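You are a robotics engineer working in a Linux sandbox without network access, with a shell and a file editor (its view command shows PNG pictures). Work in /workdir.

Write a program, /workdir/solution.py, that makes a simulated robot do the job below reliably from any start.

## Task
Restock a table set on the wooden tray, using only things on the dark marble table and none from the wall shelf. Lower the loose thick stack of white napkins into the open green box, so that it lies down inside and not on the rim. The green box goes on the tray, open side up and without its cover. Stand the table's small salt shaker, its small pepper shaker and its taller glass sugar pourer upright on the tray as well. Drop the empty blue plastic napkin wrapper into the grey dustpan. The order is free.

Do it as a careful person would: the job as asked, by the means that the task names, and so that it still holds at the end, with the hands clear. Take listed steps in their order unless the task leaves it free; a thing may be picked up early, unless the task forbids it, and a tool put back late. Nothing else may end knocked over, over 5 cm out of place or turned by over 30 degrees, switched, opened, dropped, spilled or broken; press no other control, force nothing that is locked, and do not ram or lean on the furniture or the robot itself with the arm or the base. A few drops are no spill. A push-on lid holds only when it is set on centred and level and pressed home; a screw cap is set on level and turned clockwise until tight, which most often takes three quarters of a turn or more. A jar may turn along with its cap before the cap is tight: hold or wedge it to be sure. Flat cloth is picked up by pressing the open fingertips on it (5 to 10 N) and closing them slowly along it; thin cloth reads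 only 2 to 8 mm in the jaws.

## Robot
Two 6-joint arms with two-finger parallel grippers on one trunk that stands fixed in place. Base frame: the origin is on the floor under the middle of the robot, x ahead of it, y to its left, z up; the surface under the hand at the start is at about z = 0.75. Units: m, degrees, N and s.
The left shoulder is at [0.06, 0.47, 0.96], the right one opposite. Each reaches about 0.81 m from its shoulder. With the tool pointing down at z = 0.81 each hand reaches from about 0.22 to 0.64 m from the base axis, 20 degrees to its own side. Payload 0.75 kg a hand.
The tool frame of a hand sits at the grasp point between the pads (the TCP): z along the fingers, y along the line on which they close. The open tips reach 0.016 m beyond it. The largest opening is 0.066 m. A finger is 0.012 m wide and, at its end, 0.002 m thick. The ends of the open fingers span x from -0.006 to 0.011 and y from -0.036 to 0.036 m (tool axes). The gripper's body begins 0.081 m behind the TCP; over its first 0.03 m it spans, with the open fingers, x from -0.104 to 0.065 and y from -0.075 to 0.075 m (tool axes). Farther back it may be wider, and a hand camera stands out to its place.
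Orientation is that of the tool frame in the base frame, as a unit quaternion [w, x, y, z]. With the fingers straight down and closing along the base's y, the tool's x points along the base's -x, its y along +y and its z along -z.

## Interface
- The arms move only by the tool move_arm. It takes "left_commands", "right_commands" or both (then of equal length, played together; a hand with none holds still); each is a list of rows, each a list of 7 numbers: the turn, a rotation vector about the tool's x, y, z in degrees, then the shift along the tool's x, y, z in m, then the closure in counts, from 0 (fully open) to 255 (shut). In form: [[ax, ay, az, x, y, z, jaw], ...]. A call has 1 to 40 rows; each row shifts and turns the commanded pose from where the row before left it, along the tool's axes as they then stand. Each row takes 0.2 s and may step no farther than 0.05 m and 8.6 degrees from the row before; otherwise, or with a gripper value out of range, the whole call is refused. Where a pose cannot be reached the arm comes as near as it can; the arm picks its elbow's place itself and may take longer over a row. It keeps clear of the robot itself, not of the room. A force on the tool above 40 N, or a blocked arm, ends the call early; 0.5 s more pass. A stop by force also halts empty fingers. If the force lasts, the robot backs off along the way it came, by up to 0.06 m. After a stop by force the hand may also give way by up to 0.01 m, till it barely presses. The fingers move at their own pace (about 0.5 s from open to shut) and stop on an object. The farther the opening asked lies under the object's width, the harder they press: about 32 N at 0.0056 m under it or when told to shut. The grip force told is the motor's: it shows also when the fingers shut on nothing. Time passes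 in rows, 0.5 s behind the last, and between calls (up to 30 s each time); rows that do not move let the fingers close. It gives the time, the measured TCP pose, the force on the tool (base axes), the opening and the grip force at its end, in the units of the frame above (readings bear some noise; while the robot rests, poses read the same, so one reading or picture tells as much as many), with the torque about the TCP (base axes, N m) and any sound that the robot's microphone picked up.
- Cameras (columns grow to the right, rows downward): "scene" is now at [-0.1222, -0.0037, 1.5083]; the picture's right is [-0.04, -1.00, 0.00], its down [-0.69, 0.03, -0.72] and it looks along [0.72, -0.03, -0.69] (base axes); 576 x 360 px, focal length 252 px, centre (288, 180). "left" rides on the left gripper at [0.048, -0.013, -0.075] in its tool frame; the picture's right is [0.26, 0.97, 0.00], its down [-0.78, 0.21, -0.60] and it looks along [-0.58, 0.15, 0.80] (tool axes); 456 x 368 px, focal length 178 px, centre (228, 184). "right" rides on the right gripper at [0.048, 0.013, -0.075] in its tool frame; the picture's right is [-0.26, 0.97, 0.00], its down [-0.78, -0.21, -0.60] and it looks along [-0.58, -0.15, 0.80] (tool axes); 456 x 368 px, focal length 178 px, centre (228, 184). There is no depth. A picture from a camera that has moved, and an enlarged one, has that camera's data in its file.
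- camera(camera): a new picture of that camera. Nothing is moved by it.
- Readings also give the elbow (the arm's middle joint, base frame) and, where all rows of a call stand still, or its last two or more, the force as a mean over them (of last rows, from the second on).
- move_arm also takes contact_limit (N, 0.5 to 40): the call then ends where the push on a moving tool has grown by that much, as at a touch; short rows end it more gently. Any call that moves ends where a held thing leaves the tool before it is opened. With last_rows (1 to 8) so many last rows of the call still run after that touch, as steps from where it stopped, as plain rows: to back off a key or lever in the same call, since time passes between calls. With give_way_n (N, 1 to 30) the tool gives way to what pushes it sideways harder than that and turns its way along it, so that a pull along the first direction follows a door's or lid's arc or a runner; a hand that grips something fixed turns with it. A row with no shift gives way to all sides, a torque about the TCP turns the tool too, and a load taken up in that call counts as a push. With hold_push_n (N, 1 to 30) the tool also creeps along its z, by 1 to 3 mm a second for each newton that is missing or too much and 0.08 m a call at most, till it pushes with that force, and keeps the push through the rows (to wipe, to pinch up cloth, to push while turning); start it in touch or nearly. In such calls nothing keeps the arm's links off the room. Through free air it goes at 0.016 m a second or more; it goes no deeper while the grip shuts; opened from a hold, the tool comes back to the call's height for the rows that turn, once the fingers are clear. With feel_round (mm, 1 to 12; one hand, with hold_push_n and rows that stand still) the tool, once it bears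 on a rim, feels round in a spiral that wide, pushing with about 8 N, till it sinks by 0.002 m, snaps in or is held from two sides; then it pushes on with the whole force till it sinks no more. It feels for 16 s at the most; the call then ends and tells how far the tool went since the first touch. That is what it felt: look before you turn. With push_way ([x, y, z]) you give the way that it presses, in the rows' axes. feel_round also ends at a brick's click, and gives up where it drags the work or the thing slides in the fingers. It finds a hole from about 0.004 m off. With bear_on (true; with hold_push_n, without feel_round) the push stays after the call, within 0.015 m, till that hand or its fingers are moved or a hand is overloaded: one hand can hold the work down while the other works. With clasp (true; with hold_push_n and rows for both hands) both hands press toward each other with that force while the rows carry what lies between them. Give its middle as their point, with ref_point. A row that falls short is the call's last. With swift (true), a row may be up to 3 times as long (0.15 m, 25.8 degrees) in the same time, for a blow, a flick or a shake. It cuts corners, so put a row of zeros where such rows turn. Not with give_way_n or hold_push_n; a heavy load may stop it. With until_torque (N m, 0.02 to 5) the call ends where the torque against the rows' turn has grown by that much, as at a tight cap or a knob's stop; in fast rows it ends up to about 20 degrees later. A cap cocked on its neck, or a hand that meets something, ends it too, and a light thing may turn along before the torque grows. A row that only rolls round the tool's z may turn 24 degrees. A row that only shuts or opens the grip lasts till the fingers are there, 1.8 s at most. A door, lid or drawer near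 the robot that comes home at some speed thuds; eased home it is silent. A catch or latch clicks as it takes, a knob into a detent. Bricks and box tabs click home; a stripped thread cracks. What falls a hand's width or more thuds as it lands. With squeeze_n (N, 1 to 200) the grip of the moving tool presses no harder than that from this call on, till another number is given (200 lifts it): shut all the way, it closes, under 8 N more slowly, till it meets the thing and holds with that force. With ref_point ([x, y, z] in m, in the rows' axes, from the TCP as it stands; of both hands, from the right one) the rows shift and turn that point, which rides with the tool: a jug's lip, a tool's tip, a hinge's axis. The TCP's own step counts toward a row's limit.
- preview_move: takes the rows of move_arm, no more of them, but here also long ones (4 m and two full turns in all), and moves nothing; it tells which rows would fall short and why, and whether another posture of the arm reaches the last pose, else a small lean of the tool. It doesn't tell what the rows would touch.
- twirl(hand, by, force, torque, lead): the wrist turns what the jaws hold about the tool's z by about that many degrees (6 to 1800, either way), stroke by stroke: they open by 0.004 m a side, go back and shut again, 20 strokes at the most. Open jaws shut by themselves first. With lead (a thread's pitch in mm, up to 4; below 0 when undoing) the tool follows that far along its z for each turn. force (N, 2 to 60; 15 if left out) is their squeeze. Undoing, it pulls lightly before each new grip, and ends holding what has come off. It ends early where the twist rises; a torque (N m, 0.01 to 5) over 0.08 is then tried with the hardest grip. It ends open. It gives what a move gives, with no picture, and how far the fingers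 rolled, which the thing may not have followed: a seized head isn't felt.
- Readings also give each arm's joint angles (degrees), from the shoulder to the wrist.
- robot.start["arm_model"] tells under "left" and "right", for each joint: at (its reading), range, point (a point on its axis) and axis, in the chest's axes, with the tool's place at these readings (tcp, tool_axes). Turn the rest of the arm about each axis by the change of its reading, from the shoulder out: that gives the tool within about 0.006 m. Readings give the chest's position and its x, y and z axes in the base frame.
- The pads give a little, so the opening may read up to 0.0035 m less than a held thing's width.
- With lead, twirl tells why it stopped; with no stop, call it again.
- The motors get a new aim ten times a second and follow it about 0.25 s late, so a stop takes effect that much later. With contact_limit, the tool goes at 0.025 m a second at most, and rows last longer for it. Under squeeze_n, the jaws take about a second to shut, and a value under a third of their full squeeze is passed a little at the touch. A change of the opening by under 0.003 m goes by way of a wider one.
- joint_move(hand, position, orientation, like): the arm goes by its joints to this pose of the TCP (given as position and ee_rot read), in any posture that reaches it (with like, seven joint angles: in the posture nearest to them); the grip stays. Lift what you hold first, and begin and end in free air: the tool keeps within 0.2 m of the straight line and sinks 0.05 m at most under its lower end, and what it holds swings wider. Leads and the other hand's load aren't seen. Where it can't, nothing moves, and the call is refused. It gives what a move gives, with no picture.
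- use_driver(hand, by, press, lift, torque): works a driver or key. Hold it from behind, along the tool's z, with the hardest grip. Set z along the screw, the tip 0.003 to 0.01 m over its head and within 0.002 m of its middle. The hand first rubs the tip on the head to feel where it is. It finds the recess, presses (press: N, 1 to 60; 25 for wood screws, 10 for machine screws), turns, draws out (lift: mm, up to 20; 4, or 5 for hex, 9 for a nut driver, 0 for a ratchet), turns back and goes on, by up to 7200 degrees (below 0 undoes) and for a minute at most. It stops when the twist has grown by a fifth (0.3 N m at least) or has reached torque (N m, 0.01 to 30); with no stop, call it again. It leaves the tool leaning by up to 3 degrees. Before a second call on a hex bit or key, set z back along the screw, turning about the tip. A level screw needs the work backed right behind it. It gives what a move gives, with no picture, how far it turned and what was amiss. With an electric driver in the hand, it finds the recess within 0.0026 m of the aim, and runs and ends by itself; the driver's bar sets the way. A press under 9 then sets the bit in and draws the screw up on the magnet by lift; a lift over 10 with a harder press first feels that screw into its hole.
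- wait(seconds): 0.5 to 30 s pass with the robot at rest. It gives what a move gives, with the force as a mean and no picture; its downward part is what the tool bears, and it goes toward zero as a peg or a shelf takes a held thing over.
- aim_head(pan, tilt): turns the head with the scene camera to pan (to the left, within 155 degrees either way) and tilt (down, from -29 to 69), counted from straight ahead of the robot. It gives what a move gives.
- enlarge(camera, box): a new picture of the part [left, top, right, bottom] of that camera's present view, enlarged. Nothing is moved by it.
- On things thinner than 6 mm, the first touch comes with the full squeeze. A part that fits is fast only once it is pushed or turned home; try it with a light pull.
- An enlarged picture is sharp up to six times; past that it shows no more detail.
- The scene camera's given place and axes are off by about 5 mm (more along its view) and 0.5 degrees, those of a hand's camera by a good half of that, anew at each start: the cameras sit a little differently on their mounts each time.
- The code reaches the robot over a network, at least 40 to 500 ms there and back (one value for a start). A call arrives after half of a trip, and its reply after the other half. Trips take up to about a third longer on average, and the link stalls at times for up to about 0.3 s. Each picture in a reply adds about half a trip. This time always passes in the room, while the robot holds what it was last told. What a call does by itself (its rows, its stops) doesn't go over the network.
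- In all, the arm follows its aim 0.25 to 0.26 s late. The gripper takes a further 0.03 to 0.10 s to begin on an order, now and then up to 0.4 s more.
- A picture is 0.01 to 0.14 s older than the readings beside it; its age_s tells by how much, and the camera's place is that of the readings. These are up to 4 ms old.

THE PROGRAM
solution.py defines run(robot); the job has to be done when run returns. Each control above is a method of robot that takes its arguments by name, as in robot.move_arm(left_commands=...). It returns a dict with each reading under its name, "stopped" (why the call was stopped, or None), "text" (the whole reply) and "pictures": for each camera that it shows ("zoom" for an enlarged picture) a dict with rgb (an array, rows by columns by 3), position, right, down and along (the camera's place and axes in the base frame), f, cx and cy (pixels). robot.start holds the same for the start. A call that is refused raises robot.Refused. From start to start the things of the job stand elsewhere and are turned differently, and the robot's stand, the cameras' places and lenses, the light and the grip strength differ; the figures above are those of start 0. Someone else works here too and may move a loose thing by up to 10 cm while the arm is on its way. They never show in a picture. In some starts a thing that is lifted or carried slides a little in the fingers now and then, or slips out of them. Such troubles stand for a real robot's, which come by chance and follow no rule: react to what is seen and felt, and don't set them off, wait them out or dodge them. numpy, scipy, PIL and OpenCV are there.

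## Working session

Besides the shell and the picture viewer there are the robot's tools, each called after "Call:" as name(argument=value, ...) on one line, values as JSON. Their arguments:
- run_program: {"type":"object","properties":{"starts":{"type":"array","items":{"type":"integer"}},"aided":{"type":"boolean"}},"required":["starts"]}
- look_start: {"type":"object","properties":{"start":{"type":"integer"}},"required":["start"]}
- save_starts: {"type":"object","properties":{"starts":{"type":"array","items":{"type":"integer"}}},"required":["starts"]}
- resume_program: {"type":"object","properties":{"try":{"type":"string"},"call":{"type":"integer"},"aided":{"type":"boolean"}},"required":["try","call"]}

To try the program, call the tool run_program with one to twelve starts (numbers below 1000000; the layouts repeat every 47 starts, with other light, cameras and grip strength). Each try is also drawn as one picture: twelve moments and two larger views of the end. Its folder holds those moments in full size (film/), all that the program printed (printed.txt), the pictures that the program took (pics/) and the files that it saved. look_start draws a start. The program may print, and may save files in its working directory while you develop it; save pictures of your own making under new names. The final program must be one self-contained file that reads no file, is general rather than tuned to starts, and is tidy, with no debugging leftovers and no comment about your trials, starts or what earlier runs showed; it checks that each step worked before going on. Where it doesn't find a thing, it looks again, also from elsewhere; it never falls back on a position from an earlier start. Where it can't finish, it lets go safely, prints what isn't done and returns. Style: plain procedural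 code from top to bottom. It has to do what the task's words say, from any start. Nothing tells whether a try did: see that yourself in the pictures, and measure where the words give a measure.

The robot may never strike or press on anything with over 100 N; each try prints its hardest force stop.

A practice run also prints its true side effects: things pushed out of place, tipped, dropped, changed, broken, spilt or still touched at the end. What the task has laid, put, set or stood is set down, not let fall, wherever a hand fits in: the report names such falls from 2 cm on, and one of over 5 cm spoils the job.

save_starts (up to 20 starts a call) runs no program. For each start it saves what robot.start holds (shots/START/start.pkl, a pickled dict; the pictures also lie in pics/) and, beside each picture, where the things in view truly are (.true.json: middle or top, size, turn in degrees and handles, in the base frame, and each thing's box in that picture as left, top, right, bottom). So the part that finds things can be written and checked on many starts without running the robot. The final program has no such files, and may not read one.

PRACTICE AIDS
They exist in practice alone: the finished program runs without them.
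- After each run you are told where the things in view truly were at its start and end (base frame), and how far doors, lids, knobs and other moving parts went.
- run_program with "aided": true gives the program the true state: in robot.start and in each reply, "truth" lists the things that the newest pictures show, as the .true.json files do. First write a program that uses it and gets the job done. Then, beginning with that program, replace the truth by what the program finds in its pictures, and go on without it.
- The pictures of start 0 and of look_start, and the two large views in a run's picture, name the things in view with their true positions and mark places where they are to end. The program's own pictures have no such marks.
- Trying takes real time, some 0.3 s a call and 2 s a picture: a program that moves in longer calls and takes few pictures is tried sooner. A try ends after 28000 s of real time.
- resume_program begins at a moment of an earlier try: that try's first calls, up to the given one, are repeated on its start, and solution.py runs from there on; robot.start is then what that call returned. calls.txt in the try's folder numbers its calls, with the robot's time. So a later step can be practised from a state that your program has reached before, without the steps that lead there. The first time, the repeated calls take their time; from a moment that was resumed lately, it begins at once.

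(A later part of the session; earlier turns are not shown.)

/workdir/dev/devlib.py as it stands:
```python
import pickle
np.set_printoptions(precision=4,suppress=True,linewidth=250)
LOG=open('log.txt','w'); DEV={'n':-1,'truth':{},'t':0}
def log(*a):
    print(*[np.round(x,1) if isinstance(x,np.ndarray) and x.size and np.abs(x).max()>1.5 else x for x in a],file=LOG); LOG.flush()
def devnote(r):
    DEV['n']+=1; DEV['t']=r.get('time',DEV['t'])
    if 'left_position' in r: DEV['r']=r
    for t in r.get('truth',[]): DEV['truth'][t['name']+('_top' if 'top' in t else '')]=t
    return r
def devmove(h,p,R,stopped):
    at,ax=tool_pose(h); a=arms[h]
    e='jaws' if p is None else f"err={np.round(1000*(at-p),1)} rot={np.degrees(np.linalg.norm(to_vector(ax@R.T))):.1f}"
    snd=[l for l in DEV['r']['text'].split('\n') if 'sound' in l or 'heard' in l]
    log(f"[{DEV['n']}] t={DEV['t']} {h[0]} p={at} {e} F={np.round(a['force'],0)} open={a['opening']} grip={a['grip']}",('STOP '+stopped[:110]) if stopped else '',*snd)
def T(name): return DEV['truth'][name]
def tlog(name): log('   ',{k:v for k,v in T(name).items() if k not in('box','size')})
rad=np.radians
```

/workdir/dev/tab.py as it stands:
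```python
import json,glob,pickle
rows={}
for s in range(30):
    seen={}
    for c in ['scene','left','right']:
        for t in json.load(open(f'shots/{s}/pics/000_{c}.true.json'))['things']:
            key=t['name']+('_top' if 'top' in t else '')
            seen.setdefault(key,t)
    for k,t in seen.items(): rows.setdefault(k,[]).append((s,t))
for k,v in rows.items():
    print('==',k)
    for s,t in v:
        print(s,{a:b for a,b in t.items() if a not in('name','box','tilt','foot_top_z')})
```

```bash
cd /workdir; ls; ls dev; wc -l dev/core.py dev/devlib.py dev/exp6.py
```

```text
__pycache__
dev
pics
runs
shots
solution.py
start0
core.py
devlib.py
exp1.py
exp2.py
exp3.py
exp4.py
exp5.py
exp6.py
g.png
grid.py
kin.py
lib.py
lines.pkl
m1.png
mk.sh
mont.py
o.png
reg.py
show.sh
t_fit.py
t_lag.py
t_lag2.py
t_mount.py
t_reg.py
tab.py
  480 dev/core.py
   18 dev/devlib.py
   51 dev/exp6.py
  549 total
```

```bash
cd /workdir; cat dev/core.py
```

```text
import cv2
import numpy as np
from scipy.ndimage import map_coordinates
from scipy.optimize import least_squares, minimize
from scipy.spatial.transform import Rotation

# ---------------------------------------------------------------- robot data
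TABLE = 0.75
SIDE = {"left": 1, "right": -1}
MIRROR = np.diag([1.0, -1.0, 1.0])
UP = np.array([0.0, 0.0, 1.0])
SHOULDER = np.array([0.06, -0.47, 0.96])
UPPER_ARM, FOREARM, HAND, ELBOW_BEND = 0.3059, 0.30, 0.1997, np.radians(11.31)
TOOL_AHEAD = np.array([[0.0, 0, 1], [0, 1, 0], [-1, 0, 0]])
TOOL_DOWN = np.diag([-1.0, 1.0, -1.0])
FRICTION_LAG = np.radians([0.18, 0.78, 0.5, 0.15, 0.3, 0.18])
FULL_OPENING = 0.066
CAMERA_AT = np.array([0.0481, -0.0128, -0.0745])
CAMERA_AXES = Rotation.from_matrix([[0.2562, 0.9666, 0.0], [-0.7756, 0.2054, -0.5968],
                                    [-0.5768, 0.1531, 0.8024]]).as_matrix()
FINGER_EDGES = np.array([[[0.0161, 0.0504, -0.02], [0.0101, 0.0372, 0.01]],
                         [[-0.0020, 0.0328, 0.0066], [-0.0153, 0.0366, -0.03]]])
# Spread of: joint zeros, sag per N m, the head camera's place and axes, the tool's place and axes.
ERROR_SPREAD = np.r_[np.radians([2, 2, 2, 3, 2, 2.5, 0.15, 0.3, 0.6, 0.6]), [0.006] * 3,
                     np.radians([0.5] * 3), [0.0012] * 3, np.radians([0.4] * 3)]
LOCAL_SPREAD = np.r_[[0.001] * 3, np.radians([0.15] * 3)]
MAP_STEP, MAP_CORNER, MAP_SHAPE = 0.0015, np.array([0.08, -0.80]), (600, 1040)

state = {}
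arms = {}


# ------------------------------------------------------------------ geometry
def rot_x(a):
    return np.array([[1, 0, 0], [0, np.cos(a), -np.sin(a)], [0, np.sin(a), np.cos(a)]])


def rot_y(a):
    return np.array([[np.cos(a), 0, np.sin(a)], [0, 1, 0], [-np.sin(a), 0, np.cos(a)]])


def rot_z(a):
    return np.array([[np.cos(a), -np.sin(a), 0], [np.sin(a), np.cos(a), 0], [0, 0, 1]])


def from_vector(v):
    return Rotation.from_rotvec(v).as_matrix()


def to_vector(R):
    return Rotation.from_matrix(R).as_rotvec()


def heading(yaw):
    return np.array([np.cos(yaw), np.sin(yaw), 0.0])


def wrap(angle, period=2 * np.pi):
    return (angle + period / 2) % period - period / 2


def pointing(yaw, lean=0.0):
    """Tool axes with the fingers down, leaning toward the heading `yaw` and closing across it."""
    return rot_z(yaw) @ rot_y(-lean) @ TOOL_DOWN


def forward(hand, q):
    """Tool pose, joint axes and joint places for six joint angles."""
    waist = rot_z(q[0])
    fore = waist @ rot_y(q[1] + q[2] - np.pi / 2)
    rolled = fore @ rot_x(q[3])
    R = rolled @ rot_y(q[4]) @ rot_x(q[5]) @ TOOL_AHEAD
    elbow = SHOULDER + waist @ rot_y(q[1] + ELBOW_BEND) @ UP * UPPER_ARM
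    wrist = elbow + fore[:, 0] * FOREARM
    p = wrist + R[:, 2] * HAND
    axes = np.array([UP, waist[:, 1], waist[:, 1], fore[:, 0], rolled[:, 1], R[:, 2]])
    places = np.array([SHOULDER, SHOULDER, elbow, wrist, wrist, wrist])
    if hand == "left":
        return MIRROR @ p, MIRROR @ R @ MIRROR, -axes @ MIRROR, places @ MIRROR
    return p, R, axes, places


def inverse(hand, p, R):
    """Joint angles, elbow up, that come nearest to a tool pose."""
    if hand == "left":
        p, R = MIRROR @ p, MIRROR @ R @ MIRROR
    w = p - HAND * R[:, 2] - SHOULDER
    d = np.linalg.norm(w)
    a = np.arccos(np.clip((UPPER_ARM**2 + d * d - FOREARM**2) / (2 * UPPER_ARM * d), -1, 1))
    b = np.arccos(np.clip((UPPER_ARM**2 + FOREARM**2 - d * d) / (2 * UPPER_ARM * FOREARM), -1, 1))
    q = [np.arctan2(w[1], w[0]), np.arctan2(np.hypot(w[0], w[1]), w[2]) - a - ELBOW_BEND, np.pi - b + ELBOW_BEND]
    M = (rot_z(q[0]) @ rot_y(q[1] + q[2] - np.pi / 2)).T @ R @ TOOL_AHEAD.T
    return np.array(q + [np.arctan2(M[1, 0], -M[2, 0]), np.arccos(np.clip(M[0, 0], -1, 1)),
                         np.arctan2(M[0, 1], M[0, 2])])


# ------------------------------------------------- where the hands truly are
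def error_basis(hand, q):
    """How each entry of ERROR_SPREAD shifts and turns the tool in this posture."""
    p, R, axes, places = forward(hand, q)
    J = np.vstack([np.cross(axes, p - places).T, axes.T])
    middles = np.array([places[1] + places[2], places[2] + places[4], places[4] + p]) / 2
    weights = np.array([8.0, 7.0, 9.0])
    torque = [np.cross(UP, middles[k:] - places[j]) @ axes[j] @ weights[k:]
              for j, k in ((1, 0), (2, 1), (3, 2), (4, 2))]
    zero = np.zeros((3, 3))
    head = np.block([[np.eye(3), np.cross(np.eye(3), p - [-0.13, 0, 1.5]).T], [zero, np.eye(3)]])
    return np.hstack([J, J[:, 1:5] * torque, head, np.block([[R, zero], [zero, R]])]) * ERROR_SPREAD


def error_kernel(q, basis, sightings):
    return np.hstack([basis @ other.T + np.diag(LOCAL_SPREAD**2) * np.exp(-np.sum((q - at) ** 2 * [8, 8, 8, 2, 2, 1]))
                      for at, other, _, _ in sightings])


def learn_error(hand, q, error, spread):
    """Add a measured gap between the read and the true tool pose to the arm's error model."""
    arm = arms[hand]
    seen = arm["sightings"] = arm["sightings"][-39:] + [(q, error_basis(hand, q), error, spread)]
    K = np.vstack([error_kernel(at, basis, seen) for at, basis, _, _ in seen])
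    K += np.diag(np.concatenate([s[3] for s in seen]) ** 2)
    arm["weights"] = np.linalg.solve(K, np.concatenate([s[2] for s in seen]))


def pose_error(hand, q):
    arm = arms[hand]
    if not arm["sightings"]:
        return np.zeros(6)
    return error_kernel(q, error_basis(hand, q), arm["sightings"]) @ arm["weights"]


def pose_at(hand, q):
    p, R = forward(hand, q)[:2]
    error = pose_error(hand, q)
    return p + error[:3], from_vector(error[3:]) @ R


def tool_pose(hand):
    return pose_at(hand, arms[hand]["q"])


def joints_for(hand, p, R):
    q = inverse(hand, p, R)
    for _ in range(3):
        error = pose_error(hand, q)
        q = inverse(hand, p - error[:3], from_vector(-error[3:]) @ R)
    return q


# -------------------------------------------------------------------- moving
def note(reply):
    """Keep the readings of a reply."""
    devnote(reply)  # DEV
    for hand, arm in arms.items():
        w, x, y, z = reply[hand + "_ee_rot"]
        arm["q"] = inverse(hand, np.array(reply[hand + "_position"]), Rotation.from_quat([x, y, z, w]).as_matrix())
        arm["force"] = np.array(reply.get(hand + "_mean force", reply[hand + "_contact_force"]))
        arm["opening"] = reply[hand + "_opening"]
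        arm["grip"] = reply[hand + "_grasp_force"]
    return reply["stopped"]


def jaw_counts(opening):
    return int(np.clip(round(255 * (1 - opening / FULL_OPENING)), 0, 255))


def rows_between(a, b, jaw):
    """Rows that take the commanded pose from a to b within the limits of a row."""
    turn = to_vector(a[1].T @ b[1])
    n = int(max(np.linalg.norm(b[0] - a[0]) / 0.049, np.degrees(np.linalg.norm(turn)) / 8.5)) + 1
    return [np.degrees(turn / n).tolist() + ((a[1] @ from_vector(turn * i / n)).T @ (b[0] - a[0]) / n).tolist() + [jaw]
            for i in range(n)]


def follow(hand, path, opening=None, **options):
    """Play a list of joint postures, leading each joint by its friction. Returns why it stopped, if it did."""
    arm = arms[hand]
    if opening is not None:
        arm["jaw"] = jaw_counts(opening)
    for first in range(0, len(path), 18):
        last, lag, rows = arm["q"], arm["lag"], []
        commanded = forward(hand, last + lag)
        for q in path[first:first + 18]:
            lag = np.clip(lag + 4 * (q - last), -FRICTION_LAG, FRICTION_LAG)
            aim = forward(hand, q + lag)
            rows += rows_between(commanded, aim, arm["jaw"])
            commanded, last = aim, q
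        before = arm["q"]
        stopped = note(state["robot"].move_arm(**{hand + "_commands": rows[:40]}, **options))
        if stopped:
            arm["lag"] = np.zeros(6)
            return stopped
        slack = np.where(np.abs(arm["q"] - before) > FRICTION_LAG, 0, last - arm["q"])
        arm["lag"] = np.clip(lag + slack, -FRICTION_LAG, FRICTION_LAG)
    return None


def line(hand, start, end, step):
    """Joint postures along a straight line between two true tool poses."""
    turn = to_vector(end[1] @ start[1].T)
    n = int(max(np.linalg.norm(end[0] - start[0]) / step, np.linalg.norm(turn) / min(4 * step, 0.11))) + 1
    return [joints_for(hand, start[0] + (end[0] - start[0]) * s, from_vector(turn * s) @ start[1])
            for s in np.arange(1, n + 1) / n]


def move(hand, p, R=None, step=0.03, within=None, opening=None, **options):
    """Go straight to a true tool pose, and correct until the tool is `within` that distance of it."""
    p = np.asarray(p, float)
    R = tool_pose(hand)[1] if R is None else R
    for _ in range(5):
        stopped = follow(hand, line(hand, tool_pose(hand), (p, R), step), opening, **options)
        at, axes = tool_pose(hand)
        devmove(hand, p, R, stopped)  # DEV
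        if stopped or within is None:
            break
        if np.linalg.norm(at - p) < within and np.linalg.norm(to_vector(axes @ R.T)) < 10 * within:
            break
    return stopped


def shift(hand, by, **options):
    return move(hand, tool_pose(hand)[0] + by, **options)


def set_jaws(hand, opening, rows=2, **options):
    """Change the opening, evenly over some rows, with the arm standing still."""
    arm = arms[hand]
    counts = np.linspace(arm["jaw"], jaw_counts(opening), rows + 1)[1:]
    arm["jaw"] = jaw_counts(opening)
    commands = [[0, 0, 0, 0, 0, 0, int(c)] for c in [*counts, arm["jaw"], arm["jaw"]]]
    stopped = note(state["robot"].move_arm(**{hand + "_commands": commands}, **options))
    devmove(hand, None, None, stopped)  # DEV
    return stopped


# ------------------------------------------------------------------- cameras
def camera_axes(view):
    return np.array([view["right"], view["down"], view["along"]], float)


def placed(view, position, axes):
    return dict(view, position=position, right=axes[0], down=axes[1], along=axes[2])


def nudged(view, twist):
    return placed(view, view["position"] + twist[:3], camera_axes(view) @ from_vector(twist[3:]).T)


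def project(view, points):
    d = (np.asarray(points, float) - view["position"]) @ camera_axes(view).T
    return np.array([view["cx"], view["cy"]]) + view["f"] * d[..., :2] / np.maximum(d[..., 2:], 1e-3)


def cast(view, pixels, z):
    """Where the rays through some pixels meet the level z."""
    flat = (np.asarray(pixels, float) - [view["cx"], view["cy"]]) / view["f"]
    rays = np.concatenate([flat, np.ones_like(flat[..., :1])], -1) @ camera_axes(view)
    return view["position"] + rays * ((z - view["position"][2]) / rays[..., 2])[..., None]


def sample(image, pixels):
    return map_coordinates(image, [pixels[..., 1] - 0.5, pixels[..., 0] - 0.5], order=1, mode="nearest")


def picture(camera):
    return devnote(state["robot"].camera(camera=camera))["pictures"][camera]


def enlarged(camera, box):
    return devnote(state["robot"].enlarge(camera=camera, box=[int(b) for b in box]))["pictures"]["zoom"]


def table_view():
    """A sharp head-camera picture of the work area, put together from six enlarged ones."""
    wide = picture("scene")
    state["wide"] = wide
    height, width = wide["rgb"].shape[:2]
    corners = project(wide, [[x, y, TABLE] for x in (0.17, 0.88) for y in (-0.6, 0.68)])
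    left, bottom = max(corners[:, 0].min(), 0), min(corners[:, 1].max(), height)
    w = int(np.ceil((min(corners[:, 0].max(), width) - left) / 24)) * 8
    h = w * 5 // 8
    left = min(int(left), width - 3 * w)
    tiles = [enlarged("scene", [left + i * w, int(bottom) - (j + 1) * h, left + (i + 1) * w, int(bottom) - j * h])
             for j in range(2) for i in range(3)]
    k = tiles[0]["f"] / wide["f"]
    view = dict(tiles[0], cx=wide["cx"] * k, cy=wide["cy"] * k)
    size = (int(width * k), int(height * k))
    view["rgb"] = cv2.warpAffine(wide["rgb"], np.array([[k, 0, (k - 1) / 2], [0, k, (k - 1) / 2]]), size)
    for tile in tiles:
        offset = np.array([[1, 0, view["cx"] - tile["cx"]], [0, 1, view["cy"] - tile["cy"]]], float)
        cv2.warpAffine(tile["rgb"], offset, size, dst=view["rgb"], borderMode=cv2.BORDER_TRANSPARENT)
    return view


def close_view(point, radius=0.13):
    """An enlarged head-camera picture around a point."""
    wide = state["wide"]
    height, width = wide["rgb"].shape[:2]
    h = max(30, int(radius * wide["f"] / np.linalg.norm(point - wide["position"]) / 5) * 5)
    w = h * 8 // 5
    u, v = np.clip(project(wide, point), [w, h], [width - w, height - h]).astype(int)
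    return enlarged("scene", [u - w, v - h, u + w, v + h])


def map_points(cells, z=TABLE):
    xy = MAP_CORNER + MAP_STEP * np.asarray(cells, float)
    return np.concatenate([xy, np.full_like(xy[..., :1], z)], -1)


def top_down(view, image, z=TABLE):
    """A picture redrawn on the table's map, as if all in it lay at the level z."""
    pixels = project(view, map_points(np.moveaxis(np.indices(MAP_SHAPE), 0, -1), z))
    pixels = np.clip(pixels - 0.5, -9, 9999).astype(np.float32)
    return cv2.remap(image, pixels[..., 0], pixels[..., 1], cv2.INTER_LINEAR)


def marble_pattern(view, hidden=None, reach=2.0):
    """The fine pattern of the bare table top on the map, where it could be seen, and its usual colour."""
    rgb = view["rgb"].astype(np.float32)
    flat = top_down(view, rgb if hidden is None else rgb * ~hidden[..., None])
    smooth = cv2.GaussianBlur(flat, (0, 0), 2)
    grey = smooth.mean(2)
    depth = (map_points(np.moveaxis(np.indices(MAP_SHAPE), 0, -1)) - view["position"]) @ view["along"]
    bare = (grey > 8) & (depth < reach)
    sure = bare & state.get("bare", np.ptp(smooth, axis=2) < 0.3 * grey)
    usual = np.median(smooth[sure], axis=0) if sure.any() else np.full(3, 80.0)
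    ratio = smooth / usual
    bare &= (ratio.min(2) > 0.5) & (ratio.max(2) < 1.8) & (np.ptp(ratio, axis=2) < 0.2 * ratio.mean(2))
    bare = cv2.erode(bare.astype(np.float32), np.ones((7, 7)))

    def blur(values, sigma):
        return cv2.GaussianBlur(values * bare, (0, 0), sigma) / (cv2.GaussianBlur(bare, (0, 0), sigma) + 1e-4)

    level = np.log(flat.mean(2) + 5)
    fine = (blur(level, 1.1) - blur(level, 5)) * bare
    return np.clip(fine / (np.sqrt(blur(fine**2, 10)) + 0.006), -2.5, 2.5), bare, usual


def match_marble(view, hidden, search):
    """Correct a hand camera's pose so that the marble it sees matches the head camera's map."""
    for radius, half in ((search, 22), (6, 16), (3, 16)):
        pattern, bare, _ = marble_pattern(view, hidden, 0.45)
        cover = cv2.blur(bare, (2 * half, 2 * half))
        m = half + radius
        seen, mapped = [], []
        for i, j in np.argwhere(cover[m:-m:12, m:-m:12] > 0.6) * 12 + m:
            score = cv2.matchTemplate(state["marble"][i - m:i + m, j - m:j + m],
                                      pattern[i - half:i + half, j - half:j + half], cv2.TM_CCORR)
            a, b = np.unravel_index(score.argmax(), score.shape)
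            if score[a, b] > 0.6 * half**2 * cover[i, j] and 0 < min(a, b) and max(a, b) < 2 * radius:
                peak = [(s[2] - s[0]) / (2 * (2 * s[1] - s[0] - s[2]) + 1e-9)
                        for s in (score[a - 1:a + 2, b], score[a, b - 1:b + 2])]
                seen.append([i - 0.5, j - 0.5])
                mapped.append(np.add(seen[-1], peak) + [a - radius, b - radius])
        if len(seen) < 25:
            return None
        seen, mapped = np.array(seen), np.array(mapped)
        agree = cv2.findHomography(seen, mapped, cv2.RANSAC, 2.0 if radius == search else 1.0, maxIters=5000)[1]
        if agree is None or agree.sum() < 20:
            return None
        agree = agree.ravel() > 0
        pixels, points = project(view, map_points(seen[agree])), map_points(mapped[agree])
        fit = least_squares(lambda x: np.r_[(cast(nudged(view, x), pixels, TABLE) - points)[:, :2].ravel() / 0.001,
                                            x[:3] / 0.02, x[3:] / 0.07], np.zeros(6), loss="soft_l1")
        view = nudged(view, fit.x)
    if agree.sum() < max(35, 0.45 * len(agree)):
        return None
    return dict(view, spread=2 * np.sqrt(np.diag(np.linalg.inv(fit.jac.T @ fit.jac))))


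def nominal_mount(hand):
    """A hand camera's place and axes in the tool frame."""
    if hand == "left":
        return CAMERA_AT, CAMERA_AXES
    return MIRROR @ CAMERA_AT, np.diag([-1.0, 1, 1]) @ CAMERA_AXES @ MIRROR


def find_mount(hand, views):
    """Find how the camera sits on the hand from the outline of the open fingers."""
    camera = placed(views[0], *nominal_mount(hand))
    greys = [view["rgb"].mean(2) for view in views]
    edges = np.concatenate([FINGER_EDGES, FINGER_EDGES @ MIRROR])
    middles = np.repeat([[0.004, 0.04, -0.01], [0.004, -0.04, -0.01]], 2, axis=0)
    points = edges[:, :1] + (edges[:, 1:] - edges[:, :1]) * np.linspace(0, 1, 25)[:, None]
    along = np.diff(project(camera, edges), axis=1)[:, 0]
    out = along[:, ::-1] * [1, -1] / np.linalg.norm(along, axis=1, keepdims=True)
    out *= np.sign(np.sum((project(camera, edges.mean(1)) - project(camera, middles)) * out, 1, keepdims=True))

    def contrast(offsets, width):
        pixels = project(camera, points - offsets[..., None, None, :])
        steps = [1 - (sample(g, pixels - width * out[:, None]) + 5) / (sample(g, pixels + width * out[:, None]) + 5)
                 for g in greys]
        return np.clip(steps, -0.1, 0.55).mean(axis=(0, -1, -2))

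    grid = np.stack(np.meshgrid(*[np.arange(-0.009, 0.0091, 0.001)] * 3), -1).reshape(-1, 3)
    best = grid[contrast(grid, 1.5).argmax()]
    simplex = best + np.r_[np.zeros((1, 3)), 0.0005 * np.eye(3)]
    best = minimize(lambda x: -contrast(x, 0.8), best, method="Nelder-Mead",
                    options={"initial_simplex": simplex, "xatol": 2e-5}).x
    arms[hand]["camera_at"] = camera["position"] + best
    log("mount", hand, best * 1000, contrast(best, 0.8))  # DEV


def finger_mask(hand, view):
    """The part of a hand camera's picture that the fingers may cover."""
    camera = placed(view, arms[hand]["camera_at"], nominal_mount(hand)[1])
    outline = np.array([[x, y, z] for xs, ys, z in (((-0.003, 0.011), (-0.001, 0.003), 0.017),
                                                    ((-0.020, 0.018), (0.002, 0.024), -0.035),
                                                    ((-0.022, 0.029), (0.002, 0.028), -0.052))
                        for x in xs for y in ys]) + [0, arms[hand]["opening"] / 2, 0]
    mask = np.zeros(view["rgb"].shape[:2], np.uint8)
    for finger in (outline, outline @ MIRROR):
        pixels = np.clip(project(camera, finger), -3000, 3000).astype(np.int32)
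        cv2.fillConvexPoly(mask, cv2.convexHull(pixels), 1)
    return cv2.dilate(mask, np.ones((5, 5))) > 0


def locate(hand, view):
    """Give a hand camera's picture its true pose, and learn from it where the hand is."""
    arm = arms[hand]
    at, axes = nominal_mount(hand)
    R = Rotation.from_matrix(camera_axes(view).T @ axes).as_matrix()
    p = view["position"] - R @ at
    q = inverse(hand, p, R)
    hidden = finger_mask(hand, view)

    def on_tool():
        true_p, true_R = pose_at(hand, q)
        return placed(view, true_p + true_R @ arm["camera_at"], axes @ true_R.T)

    found = match_marble(on_tool(), hidden, 14 if len(arm["sightings"]) > 1 else 36)
    if found is not None:
        true_R = camera_axes(found).T @ axes
        error = np.r_[found["position"] - true_R @ arm["camera_at"] - p, to_vector(true_R @ R.T)]
        surprise = error - pose_error(hand, q)
        log("locate", hand, "surprise", (surprise[:3] * 1000).round(1), np.degrees(surprise[3:]).round(1), "sd", (found["spread"][:3] * 1000).round(1))  # DEV
        if len(arm["sightings"]) < 3 or np.linalg.norm(surprise[:3]) < 0.012:
            learn_error(hand, q, error, np.hypot(found["spread"], LOCAL_SPREAD * 0.4))
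    else:  # DEV
        log("locate", hand, "no match")  # DEV
    return dict(on_tool(), hidden=hidden, table=marble_pattern(on_tool(), hidden, 0.6)[2])


def hand_view(hand):
    return locate(hand, picture(hand))


def begin(robot):
    state.clear()
    state["robot"] = robot
    for hand in SIDE:
        arms[hand] = {"jaw": 0, "lag": np.zeros(6), "sightings": [], "camera_at": nominal_mount(hand)[0]}
    note(robot.start)


def park(hand):
    move(hand, [0.22, 0.49 * SIDE[hand], 1.06], pointing(0), step=0.04)


def survey():
    """Map the table with the head camera, and find out how each arm's readings differ from the truth."""
    note(state["robot"].aim_head(pan=0, tilt=50))
    for hand in SIDE:
        park(hand)
    state["view"] = table_view()
    state["marble"], bare, state["table colour"] = marble_pattern(state["view"])
    state["bare"] = bare > 0


def calibrate(hand):
    side = SIDE[hand]
    views = []
    for x, y, yaw, lean in ((0.42, 0.40, -10, 10), (0.33, 0.27, 20, -15), (0.33, 0.10, -60, 0)):
        move(hand, [x, y * side, 0.98], pointing(np.radians(yaw * side), np.radians(lean)), step=0.04)
        views.append(picture(hand))
    find_mount(hand, views + [state["robot"].start["pictures"][hand]])
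    for view in views:
        locate(hand, view)
```

```bash
cd /workdir; cat dev/devlib.py; cat dev/exp6.py; cat dev/mk.sh; cat dev/show.sh; cat dev/grid.py
```

```text
import pickle
np.set_printoptions(precision=4,suppress=True,linewidth=250)
LOG=open('log.txt','w'); DEV={'n':-1,'truth':{},'t':0}
def log(*a):
    print(*[np.round(x,1) if isinstance(x,np.ndarray) and x.size and np.abs(x).max()>1.5 else x for x in a],file=LOG); LOG.flush()
def devnote(r):
    DEV['n']+=1; DEV['t']=r.get('time',DEV['t'])
    if 'left_position' in r: DEV['r']=r
    for t in r.get('truth',[]): DEV['truth'][t['name']+('_top' if 'top' in t else '')]=t
    return r
def devmove(h,p,R,stopped):
    at,ax=tool_pose(h); a=arms[h]
    e='jaws' if p is None else f"err={np.round(1000*(at-p),1)} rot={np.degrees(np.linalg.norm(to_vector(ax@R.T))):.1f}"
    snd=[l for l in DEV['r']['text'].split('\n') if 'sound' in l or 'heard' in l]
    log(f"[{DEV['n']}] t={DEV['t']} {h[0]} p={at} {e} F={np.round(a['force'],0)} open={a['opening']} grip={a['grip']}",('STOP '+stopped[:110]) if stopped else '',*snd)
def T(name): return DEV['truth'][name]
def tlog(name): log('   ',{k:v for k,v in T(name).items() if k not in('box','size')})
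rad=np.radians
def cuboid(w,l,z0,z1): return np.array([[x*w/2,y*l/2,z] for x in(-1,1) for y in(-1,1) for z in(z0,z1)])
STACK=cuboid(.103,.103,0,.034); BOX=cuboid(.116,.116,0,.06)
def outline(view,pts,n=120):
    hull=cv2.convexHull(project(view,pts).astype('f4'))[:,0].astype(float)
    hull=np.r_[hull,hull[:1]]; d=np.diff(hull,axis=0); L=np.r_[0,np.cumsum(np.linalg.norm(d,axis=1))]
    s=(np.arange(n)+.5)/n*L[-1]; k=np.searchsorted(L,s)-1; t=d[k]/np.linalg.norm(d[k],axis=1,keepdims=True)
    return hull[k]+t*(s-L[k])[:,None],t[:,::-1]*[1,-1]
def fit(view,img,shape,x0):
    img=cv2.GaussianBlur(img.astype('f4'),(0,0),.7)
    def sc(x,w):
        p,n=outline(view,shape@rot_z(x[2]*10).T+[x[0],x[1],TABLE])
        return -np.mean(np.clip(sample(img,p-w*n)-sample(img,p+w*n),0,1))
    x=np.array([x0[0],x0[1],x0[2]/10])
    for w in(12,5,1.5):
        r=minimize(sc,x,args=(w,),method='Nelder-Mead',options=dict(initial_simplex=x+np.r_[np.zeros((1,3)),np.eye(3)*w*.0005],xatol=1e-4)); x=r.x
    return np.array([x[0],x[1],TABLE]),wrap(x[2]*10,np.pi/2),-r.fun
def white(view):
    r=view['rgb']/view.get('table',state['table colour']); return np.clip((r.min(2)-1.3)/.8,0,1)
def green(view):
    r=view['rgb']/view.get('table',state['table colour']); return np.clip(((r[...,1]-r[...,0])/(r[...,1]+.3)-.05)/.12,0,1)
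def true_stack():
    t=T('napkin stack'); c=np.array(t['corners']); d=c[0]-c[3]+c[1]-c[2]
    return np.array(t['centre']),wrap(np.arctan2(d[1],d[0]),np.pi/2)
def rel(tag):
    picture('left'); c,yaw=true_stack(); p,R=tool_pose('left'); k=np.array(T('napkin stack')['corners'])
    log('>>',tag,'open',arms['left']['opening'],'grip',arms['left']['grip'],'centre in tool',(R.T@(c+DEV['off']-p)*1000).round(1),'yaw',np.degrees(wrap(yaw-np.arctan2(-R[1,0],-R[0,0])-np.pi/4,np.pi/2)).round(1),'cz',c[2],'top',T('napkin stack')['top_z'])
def see_stack(h='left'):
    c,yaw=true_stack(); move(h,[c[0]-0.03,c[1],0.90],pointing(0)); v=hand_view(h)
    c,yaw=true_stack(); p,y,s=fit(v,white(v),STACK,[c[0],c[1],yaw]); DEV['off']=(p-c)*[1,1,0]
    log('>> stack',p,np.degrees(y).round(1),round(s,2),'true',c,np.degrees(yaw).round(1)); return p,y
def grab(c,yaw,lean,z,push,h='left'):
    a=yaw+rad(-45); d=heading(a); R=pointing(a,rad(-lean))
    inset=0.022+0.003*0-max(0,np.tan(rad(lean)))*(0.784-z+.016)*.8
    p=c-d*(0.0728-inset+0.004); p[2]=z
    move(h,p+UP*.045,R,within=.002)
    move(h,p,R,step=.01); move(h,p+d*push,R,step=.004,within=.0025)
    set_jaws(h,0,4,squeeze_n=200); return p+d*push,R
def run(robot):
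    begin(robot); survey(); calibrate('left'); h='left'; home=true_stack()[0]
    for lean,z,push in((0,.771,.010),(-10,.771,.010),(10,.771,.012),(0,.780,.010),(0,.771,.002)):
        c,yaw=see_stack()
        log('>> TRY',lean,z,push)
        p,R=grab(c,yaw,lean,z,push); rel('closed')
        lost=move(h,p+UP*.08,R,step=.008); rel('lifted')
        if not lost:
            R2=from_vector(R[:,1]*rad(20))@R
            lost=move(h,p+UP*.09+[0,.04,0],R,step=.02) or move(h,p+UP*.09,R2,step=.02); note(robot.wait(seconds=6)); rel('tilted'); close_view(p+UP*.08,.1)
        if not lost:
            back=(home-true_stack()[0])*[1,1,0]*0+p-(c-home)*[1,1,0]-heading(yaw-rad(45))*push
            move(h,back+UP*.03,R,step=.02); move(h,back+UP*.003,R,step=.008)
        set_jaws(h,.066); shift(h,UP*.08)
#!/bin/bash
cd /workdir; cat dev/core.py dev/devlib.py "$@" > solution.py; python3 -m py_compile solution.py && echo ok
#!/bin/bash
# show.sh [npics] [cols] [width] : newest run's log and last pictures
cd /workdir; d=${RUN:-$(ls -d runs/* | tail -1)}; echo $d
grep -v "^right_\|^chest\|^head\|^left_\|^time" $d/log.txt | tail -${LINES_:-40} | cut -c1-${CUT:-250}
python3 dev/grid.py dev/g.png ${2:-4} ${3:-420} $(ls $d/pics/*.png | tail -${1:-12})
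import sys,cv2,numpy as np
out,n,w=sys.argv[1],int(sys.argv[2]),int(sys.argv[3])
ims=[]
for f in sys.argv[4:]:
    im=cv2.imread(f); im=cv2.resize(im,(w,int(im.shape[0]*w/im.shape[1])),interpolation=cv2.INTER_AREA if w<im.shape[1] else cv2.INTER_CUBIC)
    cv2.putText(im,'/'.join(f.split('/')[-3::2])[-28:],(3,14),0,0.45,(0,255,255),1); ims.append(im)
h=max(i.shape[0] for i in ims)
ims=[np.pad(i,((0,h-i.shape[0]),(0,0),(0,0))) for i in ims]
while len(ims)%n: ims.append(ims[0]*0)
cv2.imwrite(out,np.vstack([np.hstack(ims[i:i+n]) for i in range(0,len(ims),n)]))
```

View /workdir/start0/pics/000_scene.png

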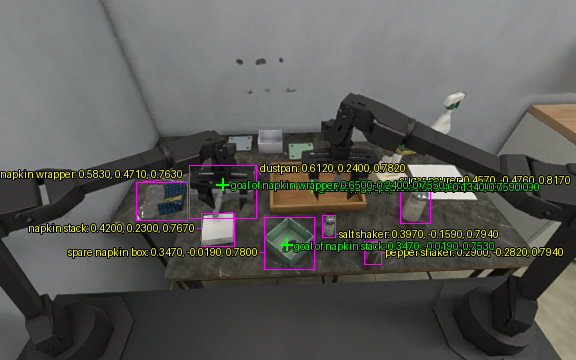

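```bash
cd /workdir; ls shots/0/pics; python3 -c "
import json
for t in json.load(open('shots/0/pics/000_scene.true.json')): print(t)
" 2>&1 | cut -c1-600; ls runs | tail -5; ls runs/007_start21 runs/007_start21/pics | head -40
```

```text
000_left.json
000_left.png
000_left.true.json
000_right.json
000_right.png
000_right.true.json
000_scene.json
000_scene.png
000_scene.true.json
time_s
things
008_start15
008_start21
009_start15
010_start15
010_start5
runs/007_start21:
calls.txt
data.pkl
film
film.png
log.txt
pics
printed.txt
reg.pkl
solution.py

runs/007_start21/pics:
000_left.json
000_left.png
000_right.json
000_right.png
000_scene.json
000_scene.png
005_scene.json
005_scene.png
006_zoom.json
006_zoom.png
007_zoom.json
007_zoom.png
008_zoom.json
008_zoom.png
009_zoom.json
009_zoom.png
010_zoom.json
010_zoom.png
011_zoom.json
011_zoom.png
013_left.json
013_left.png
016_left.json
016_left.png
018_left.json
018_left.png
021_left.json
021_left.png
```

```bash
cd /workdir; python3 -c "
import json
for t in json.load(open('shots/0/pics/000_scene.true.json'))['things']: print(t)
" 2>&1 | cut -c1-700; cat runs/010_start5/printed.txt | head; python3 dev/tab.py 2>&1 | head -30 | cut -c1-220
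```

```text
{'name': 'napkin stack', 'centre': [0.42, 0.23, 0.767], 'corners': [[0.477, 0.185, 0.783], [0.465, 0.287, 0.772], [0.363, 0.275, 0.763], [0.374, 0.172, 0.784]], 'top_z': 0.784, 'box': [201, 213, 234, 246]}
{'name': 'spare napkin box', 'top': [0.347, -0.019, 0.753], 'size': [0.111, 0.111], 'yaw': -45.0}
{'name': 'spare napkin box', 'centre': [0.347, -0.019, 0.78], 'size': [0.116, 0.116, 0.06], 'yaw': -45.0, 'tilt': 0, 'foot_top_z': [0.75, 0.81], 'box': [264, 217, 314, 269]}
{'name': 'tray', 'top': [0.618, -0.134, 0.759], 'size': [0.328, 0.228], 'yaw': 90.0}
{'name': 'salt shaker', 'centre': [0.397, -0.159, 0.794], 'size': [0.042, 0.042, 0.088], 'yaw': -64.0, 'tilt': 0, 'foot_top_z': [0.75, 0.838], 'box': [322, 215, 335, 237]}
{'name': 'pepper shaker', 'centre': [0.29, -0.282, 0.794], 'size': [0.042, 0.042, 0.088], 'yaw': 42.0, 'tilt': 0, 'foot_top_z': [0.75, 0.838], 'box': [364, 241, 381, 264]}
{'name': 'sugar pourer', 'centre': [0.457, -0.476, 0.817], 'size': [0.068, 0.068, 0.135], 'yaw': 107.0, 'tilt': 0, 'foot_top_z': [0.75, 0.885], 'box': [400, 188, 430, 223]}
{'name': 'napkin wrapper', 'centre': [0.583, 0.471, 0.763], 'corners': [[0.655, 0.404, 0.75], [0.672, 0.562, 0.754], [0.476, 0.55, 0.756], [0.524, 0.389, 0.757]], 'top_z': 0.792, 'box': [136, 182, 187, 220]}
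{'name': 'dustpan', 'top': [0.65, 0.24, 0.755], 'size': [0.143, 0.202], 'yaw': 0.0}
{'name': 'dustpan', 'centre': [0.612, 0.24, 0.782], 'size': [0.343, 0.245, 0.064], 'yaw': 0.0, 'tilt': 0, 'foot_top_z': [0.75, 0.814], 'handles': [[0.493, 0.24, 0.799]], 'box': [189, 165, 256, 218]}
== napkin stack
0 {'centre': [0.42, 0.23, 0.767], 'corners': [[0.477, 0.185, 0.783], [0.465, 0.287, 0.772], [0.363, 0.275, 0.763], [0.374, 0.172, 0.784]], 'top_z': 0.784}
1 {'centre': [0.42, 0.23, 0.767], 'corners': [[0.477, 0.184, 0.783], [0.465, 0.287, 0.772], [0.363, 0.275, 0.763], [0.374, 0.172, 0.784]], 'top_z': 0.784}
2 {'centre': [0.37, 0.23, 0.767], 'corners': [[0.427, 0.184, 0.783], [0.415, 0.287, 0.772], [0.313, 0.275, 0.763], [0.324, 0.172, 0.784]], 'top_z': 0.784}
3 {'centre': [0.32, 0.23, 0.767], 'corners': [[0.377, 0.185, 0.783], [0.365, 0.287, 0.772], [0.263, 0.275, 0.763], [0.274, 0.172, 0.784]], 'top_z': 0.784}
4 {'centre': [0.42, 0.23, 0.767], 'corners': [[0.477, 0.184, 0.783], [0.465, 0.287, 0.772], [0.363, 0.275, 0.763], [0.374, 0.172, 0.784]], 'top_z': 0.784}
5 {'centre': [0.37, 0.28, 0.767], 'corners': [[0.427, 0.235, 0.783], [0.415, 0.337, 0.772], [0.313, 0.325, 0.763], [0.324, 0.222, 0.784]], 'top_z': 0.784}
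6 {'centre': [0.32, 0.23, 0.767], 'corners': [[0.377, 0.184, 0.783], [0.365, 0.287, 0.772], [0.263, 0.275, 0.763], [0.274, 0.172, 0.784]], 'top_z': 0.784}
7 {'centre': [0.37, 0.23, 0.767], 'corners': [[0.427, 0.185, 0.783], [0.415, 0.287, 0.772], [0.313, 0.275, 0.763], [0.324, 0.172, 0.784]], 'top_z': 0.784}
8 {'centre': [0.42, 0.23, 0.767], 'corners': [[0.477, 0.185, 0.783], [0.465, 0.287, 0.772], [0.363, 0.275, 0.763], [0.374, 0.172, 0.784]], 'top_z': 0.784}
9 {'centre': [0.42, 0.23, 0.767], 'corners': [[0.477, 0.184, 0.783], [0.465, 0.287, 0.772], [0.363, 0.275, 0.763], [0.374, 0.172, 0.784]], 'top_z': 0.784}
10 {'centre': [0.42, 0.23, 0.767], 'corners': [[0.477, 0.185, 0.783], [0.465, 0.287, 0.772], [0.363, 0.275, 0.763], [0.374, 0.172, 0.784]], 'top_z': 0.784}
11 {'centre': [0.42, 0.23, 0.767], 'corners': [[0.477, 0.185, 0.783], [0.465, 0.287, 0.772], [0.363, 0.275, 0.763], [0.374, 0.172, 0.784]], 'top_z': 0.784}
12 {'centre': [0.32, 0.23, 0.767], 'corners': [[0.377, 0.184, 0.783], [0.365, 0.287, 0.772], [0.263, 0.275, 0.763], [0.274, 0.172, 0.784]], 'top_z': 0.784}
13 {'centre': [0.42, 0.23, 0.767], 'corners': [[0.477, 0.185, 0.783], [0.465, 0.287, 0.772], [0.363, 0.275, 0.763], [0.374, 0.172, 0.784]], 'top_z': 0.784}
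14 {'centre': [0.37, 0.23, 0.767], 'corners': [[0.427, 0.184, 0.783], [0.415, 0.287, 0.772], [0.313, 0.275, 0.763], [0.324, 0.172, 0.784]], 'top_z': 0.784}
15 {'centre': [0.42, 0.23, 0.767], 'corners': [[0.477, 0.185, 0.783], [0.465, 0.287, 0.772], [0.363, 0.275, 0.763], [0.374, 0.172, 0.784]], 'top_z': 0.784}
16 {'centre': [0.32, 0.23, 0.767], 'corners': [[0.377, 0.185, 0.783], [0.365, 0.287, 0.772], [0.263, 0.275, 0.763], [0.274, 0.172, 0.784]], 'top_z': 0.784}
17 {'centre': [0.32, 0.28, 0.767], 'corners': [[0.377, 0.234, 0.783], [0.365, 0.337, 0.772], [0.263, 0.325, 0.763], [0.274, 0.222, 0.784]], 'top_z': 0.784}
18 {'centre': [0.42, 0.23, 0.767], 'corners': [[0.477, 0.185, 0.783], [0.465, 0.287, 0.772], [0.363, 0.275, 0.763], [0.374, 0.172, 0.784]], 'top_z': 0.784}
19 {'centre': [0.42, 0.23, 0.767], 'corners': [[0.477, 0.185, 0.783], [0.465, 0.287, 0.772], [0.363, 0.275, 0.763], [0.374, 0.172, 0.784]], 'top_z': 0.784}
20 {'centre': [0.42, 0.23, 0.767], 'corners': [[0.477, 0.184, 0.783], [0.465, 0.287, 0.772], [0.363, 0.275, 0.763], [0.374, 0.172, 0.784]], 'top_z': 0.784}
21 {'centre': [0.37, 0.28, 0.767], 'corners': [[0.427, 0.234, 0.783], [0.415, 0.337, 0.772], [0.313, 0.325, 0.763], [0.324, 0.222, 0.784]], 'top_z': 0.784}
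22 {'centre': [0.37, 0.23, 0.767], 'corners': [[0.427, 0.185, 0.783], [0.415, 0.287, 0.772], [0.313, 0.275, 0.763], [0.324, 0.172, 0.784]], 'top_z': 0.784}
23 {'centre': [0.37, 0.23, 0.767], 'corners': [[0.427, 0.184, 0.783], [0.415, 0.287, 0.772], [0.313, 0.275, 0.763], [0.324, 0.172, 0.784]], 'top_z': 0.784}
24 {'centre': [0.37, 0.23, 0.767], 'corners': [[0.427, 0.184, 0.783], [0.415, 0.287, 0.772], [0.313, 0.275, 0.763], [0.324, 0.172, 0.784]], 'top_z': 0.784}
25 {'centre': [0.32, 0.23, 0.767], 'corners': [[0.377, 0.185, 0.783], [0.365, 0.287, 0.772], [0.263, 0.275, 0.763], [0.274, 0.172, 0.784]], 'top_z': 0.784}
26 {'centre': [0.37, 0.23, 0.767], 'corners': [[0.427, 0.185, 0.783], [0.415, 0.287, 0.772], [0.313, 0.275, 0.763], [0.324, 0.172, 0.784]], 'top_z': 0.784}
27 {'centre': [0.42, 0.23, 0.767], 'corners': [[0.477, 0.185, 0.783], [0.465, 0.287, 0.772], [0.363, 0.275, 0.763], [0.374, 0.172, 0.784]], 'top_z': 0.784}
28 {'centre': [0.37, 0.23, 0.767], 'corners': [[0.427, 0.184, 0.783], [0.415, 0.287, 0.772], [0.313, 0.275, 0.763], [0.324, 0.172, 0.784]], 'top_z': 0.784}
```

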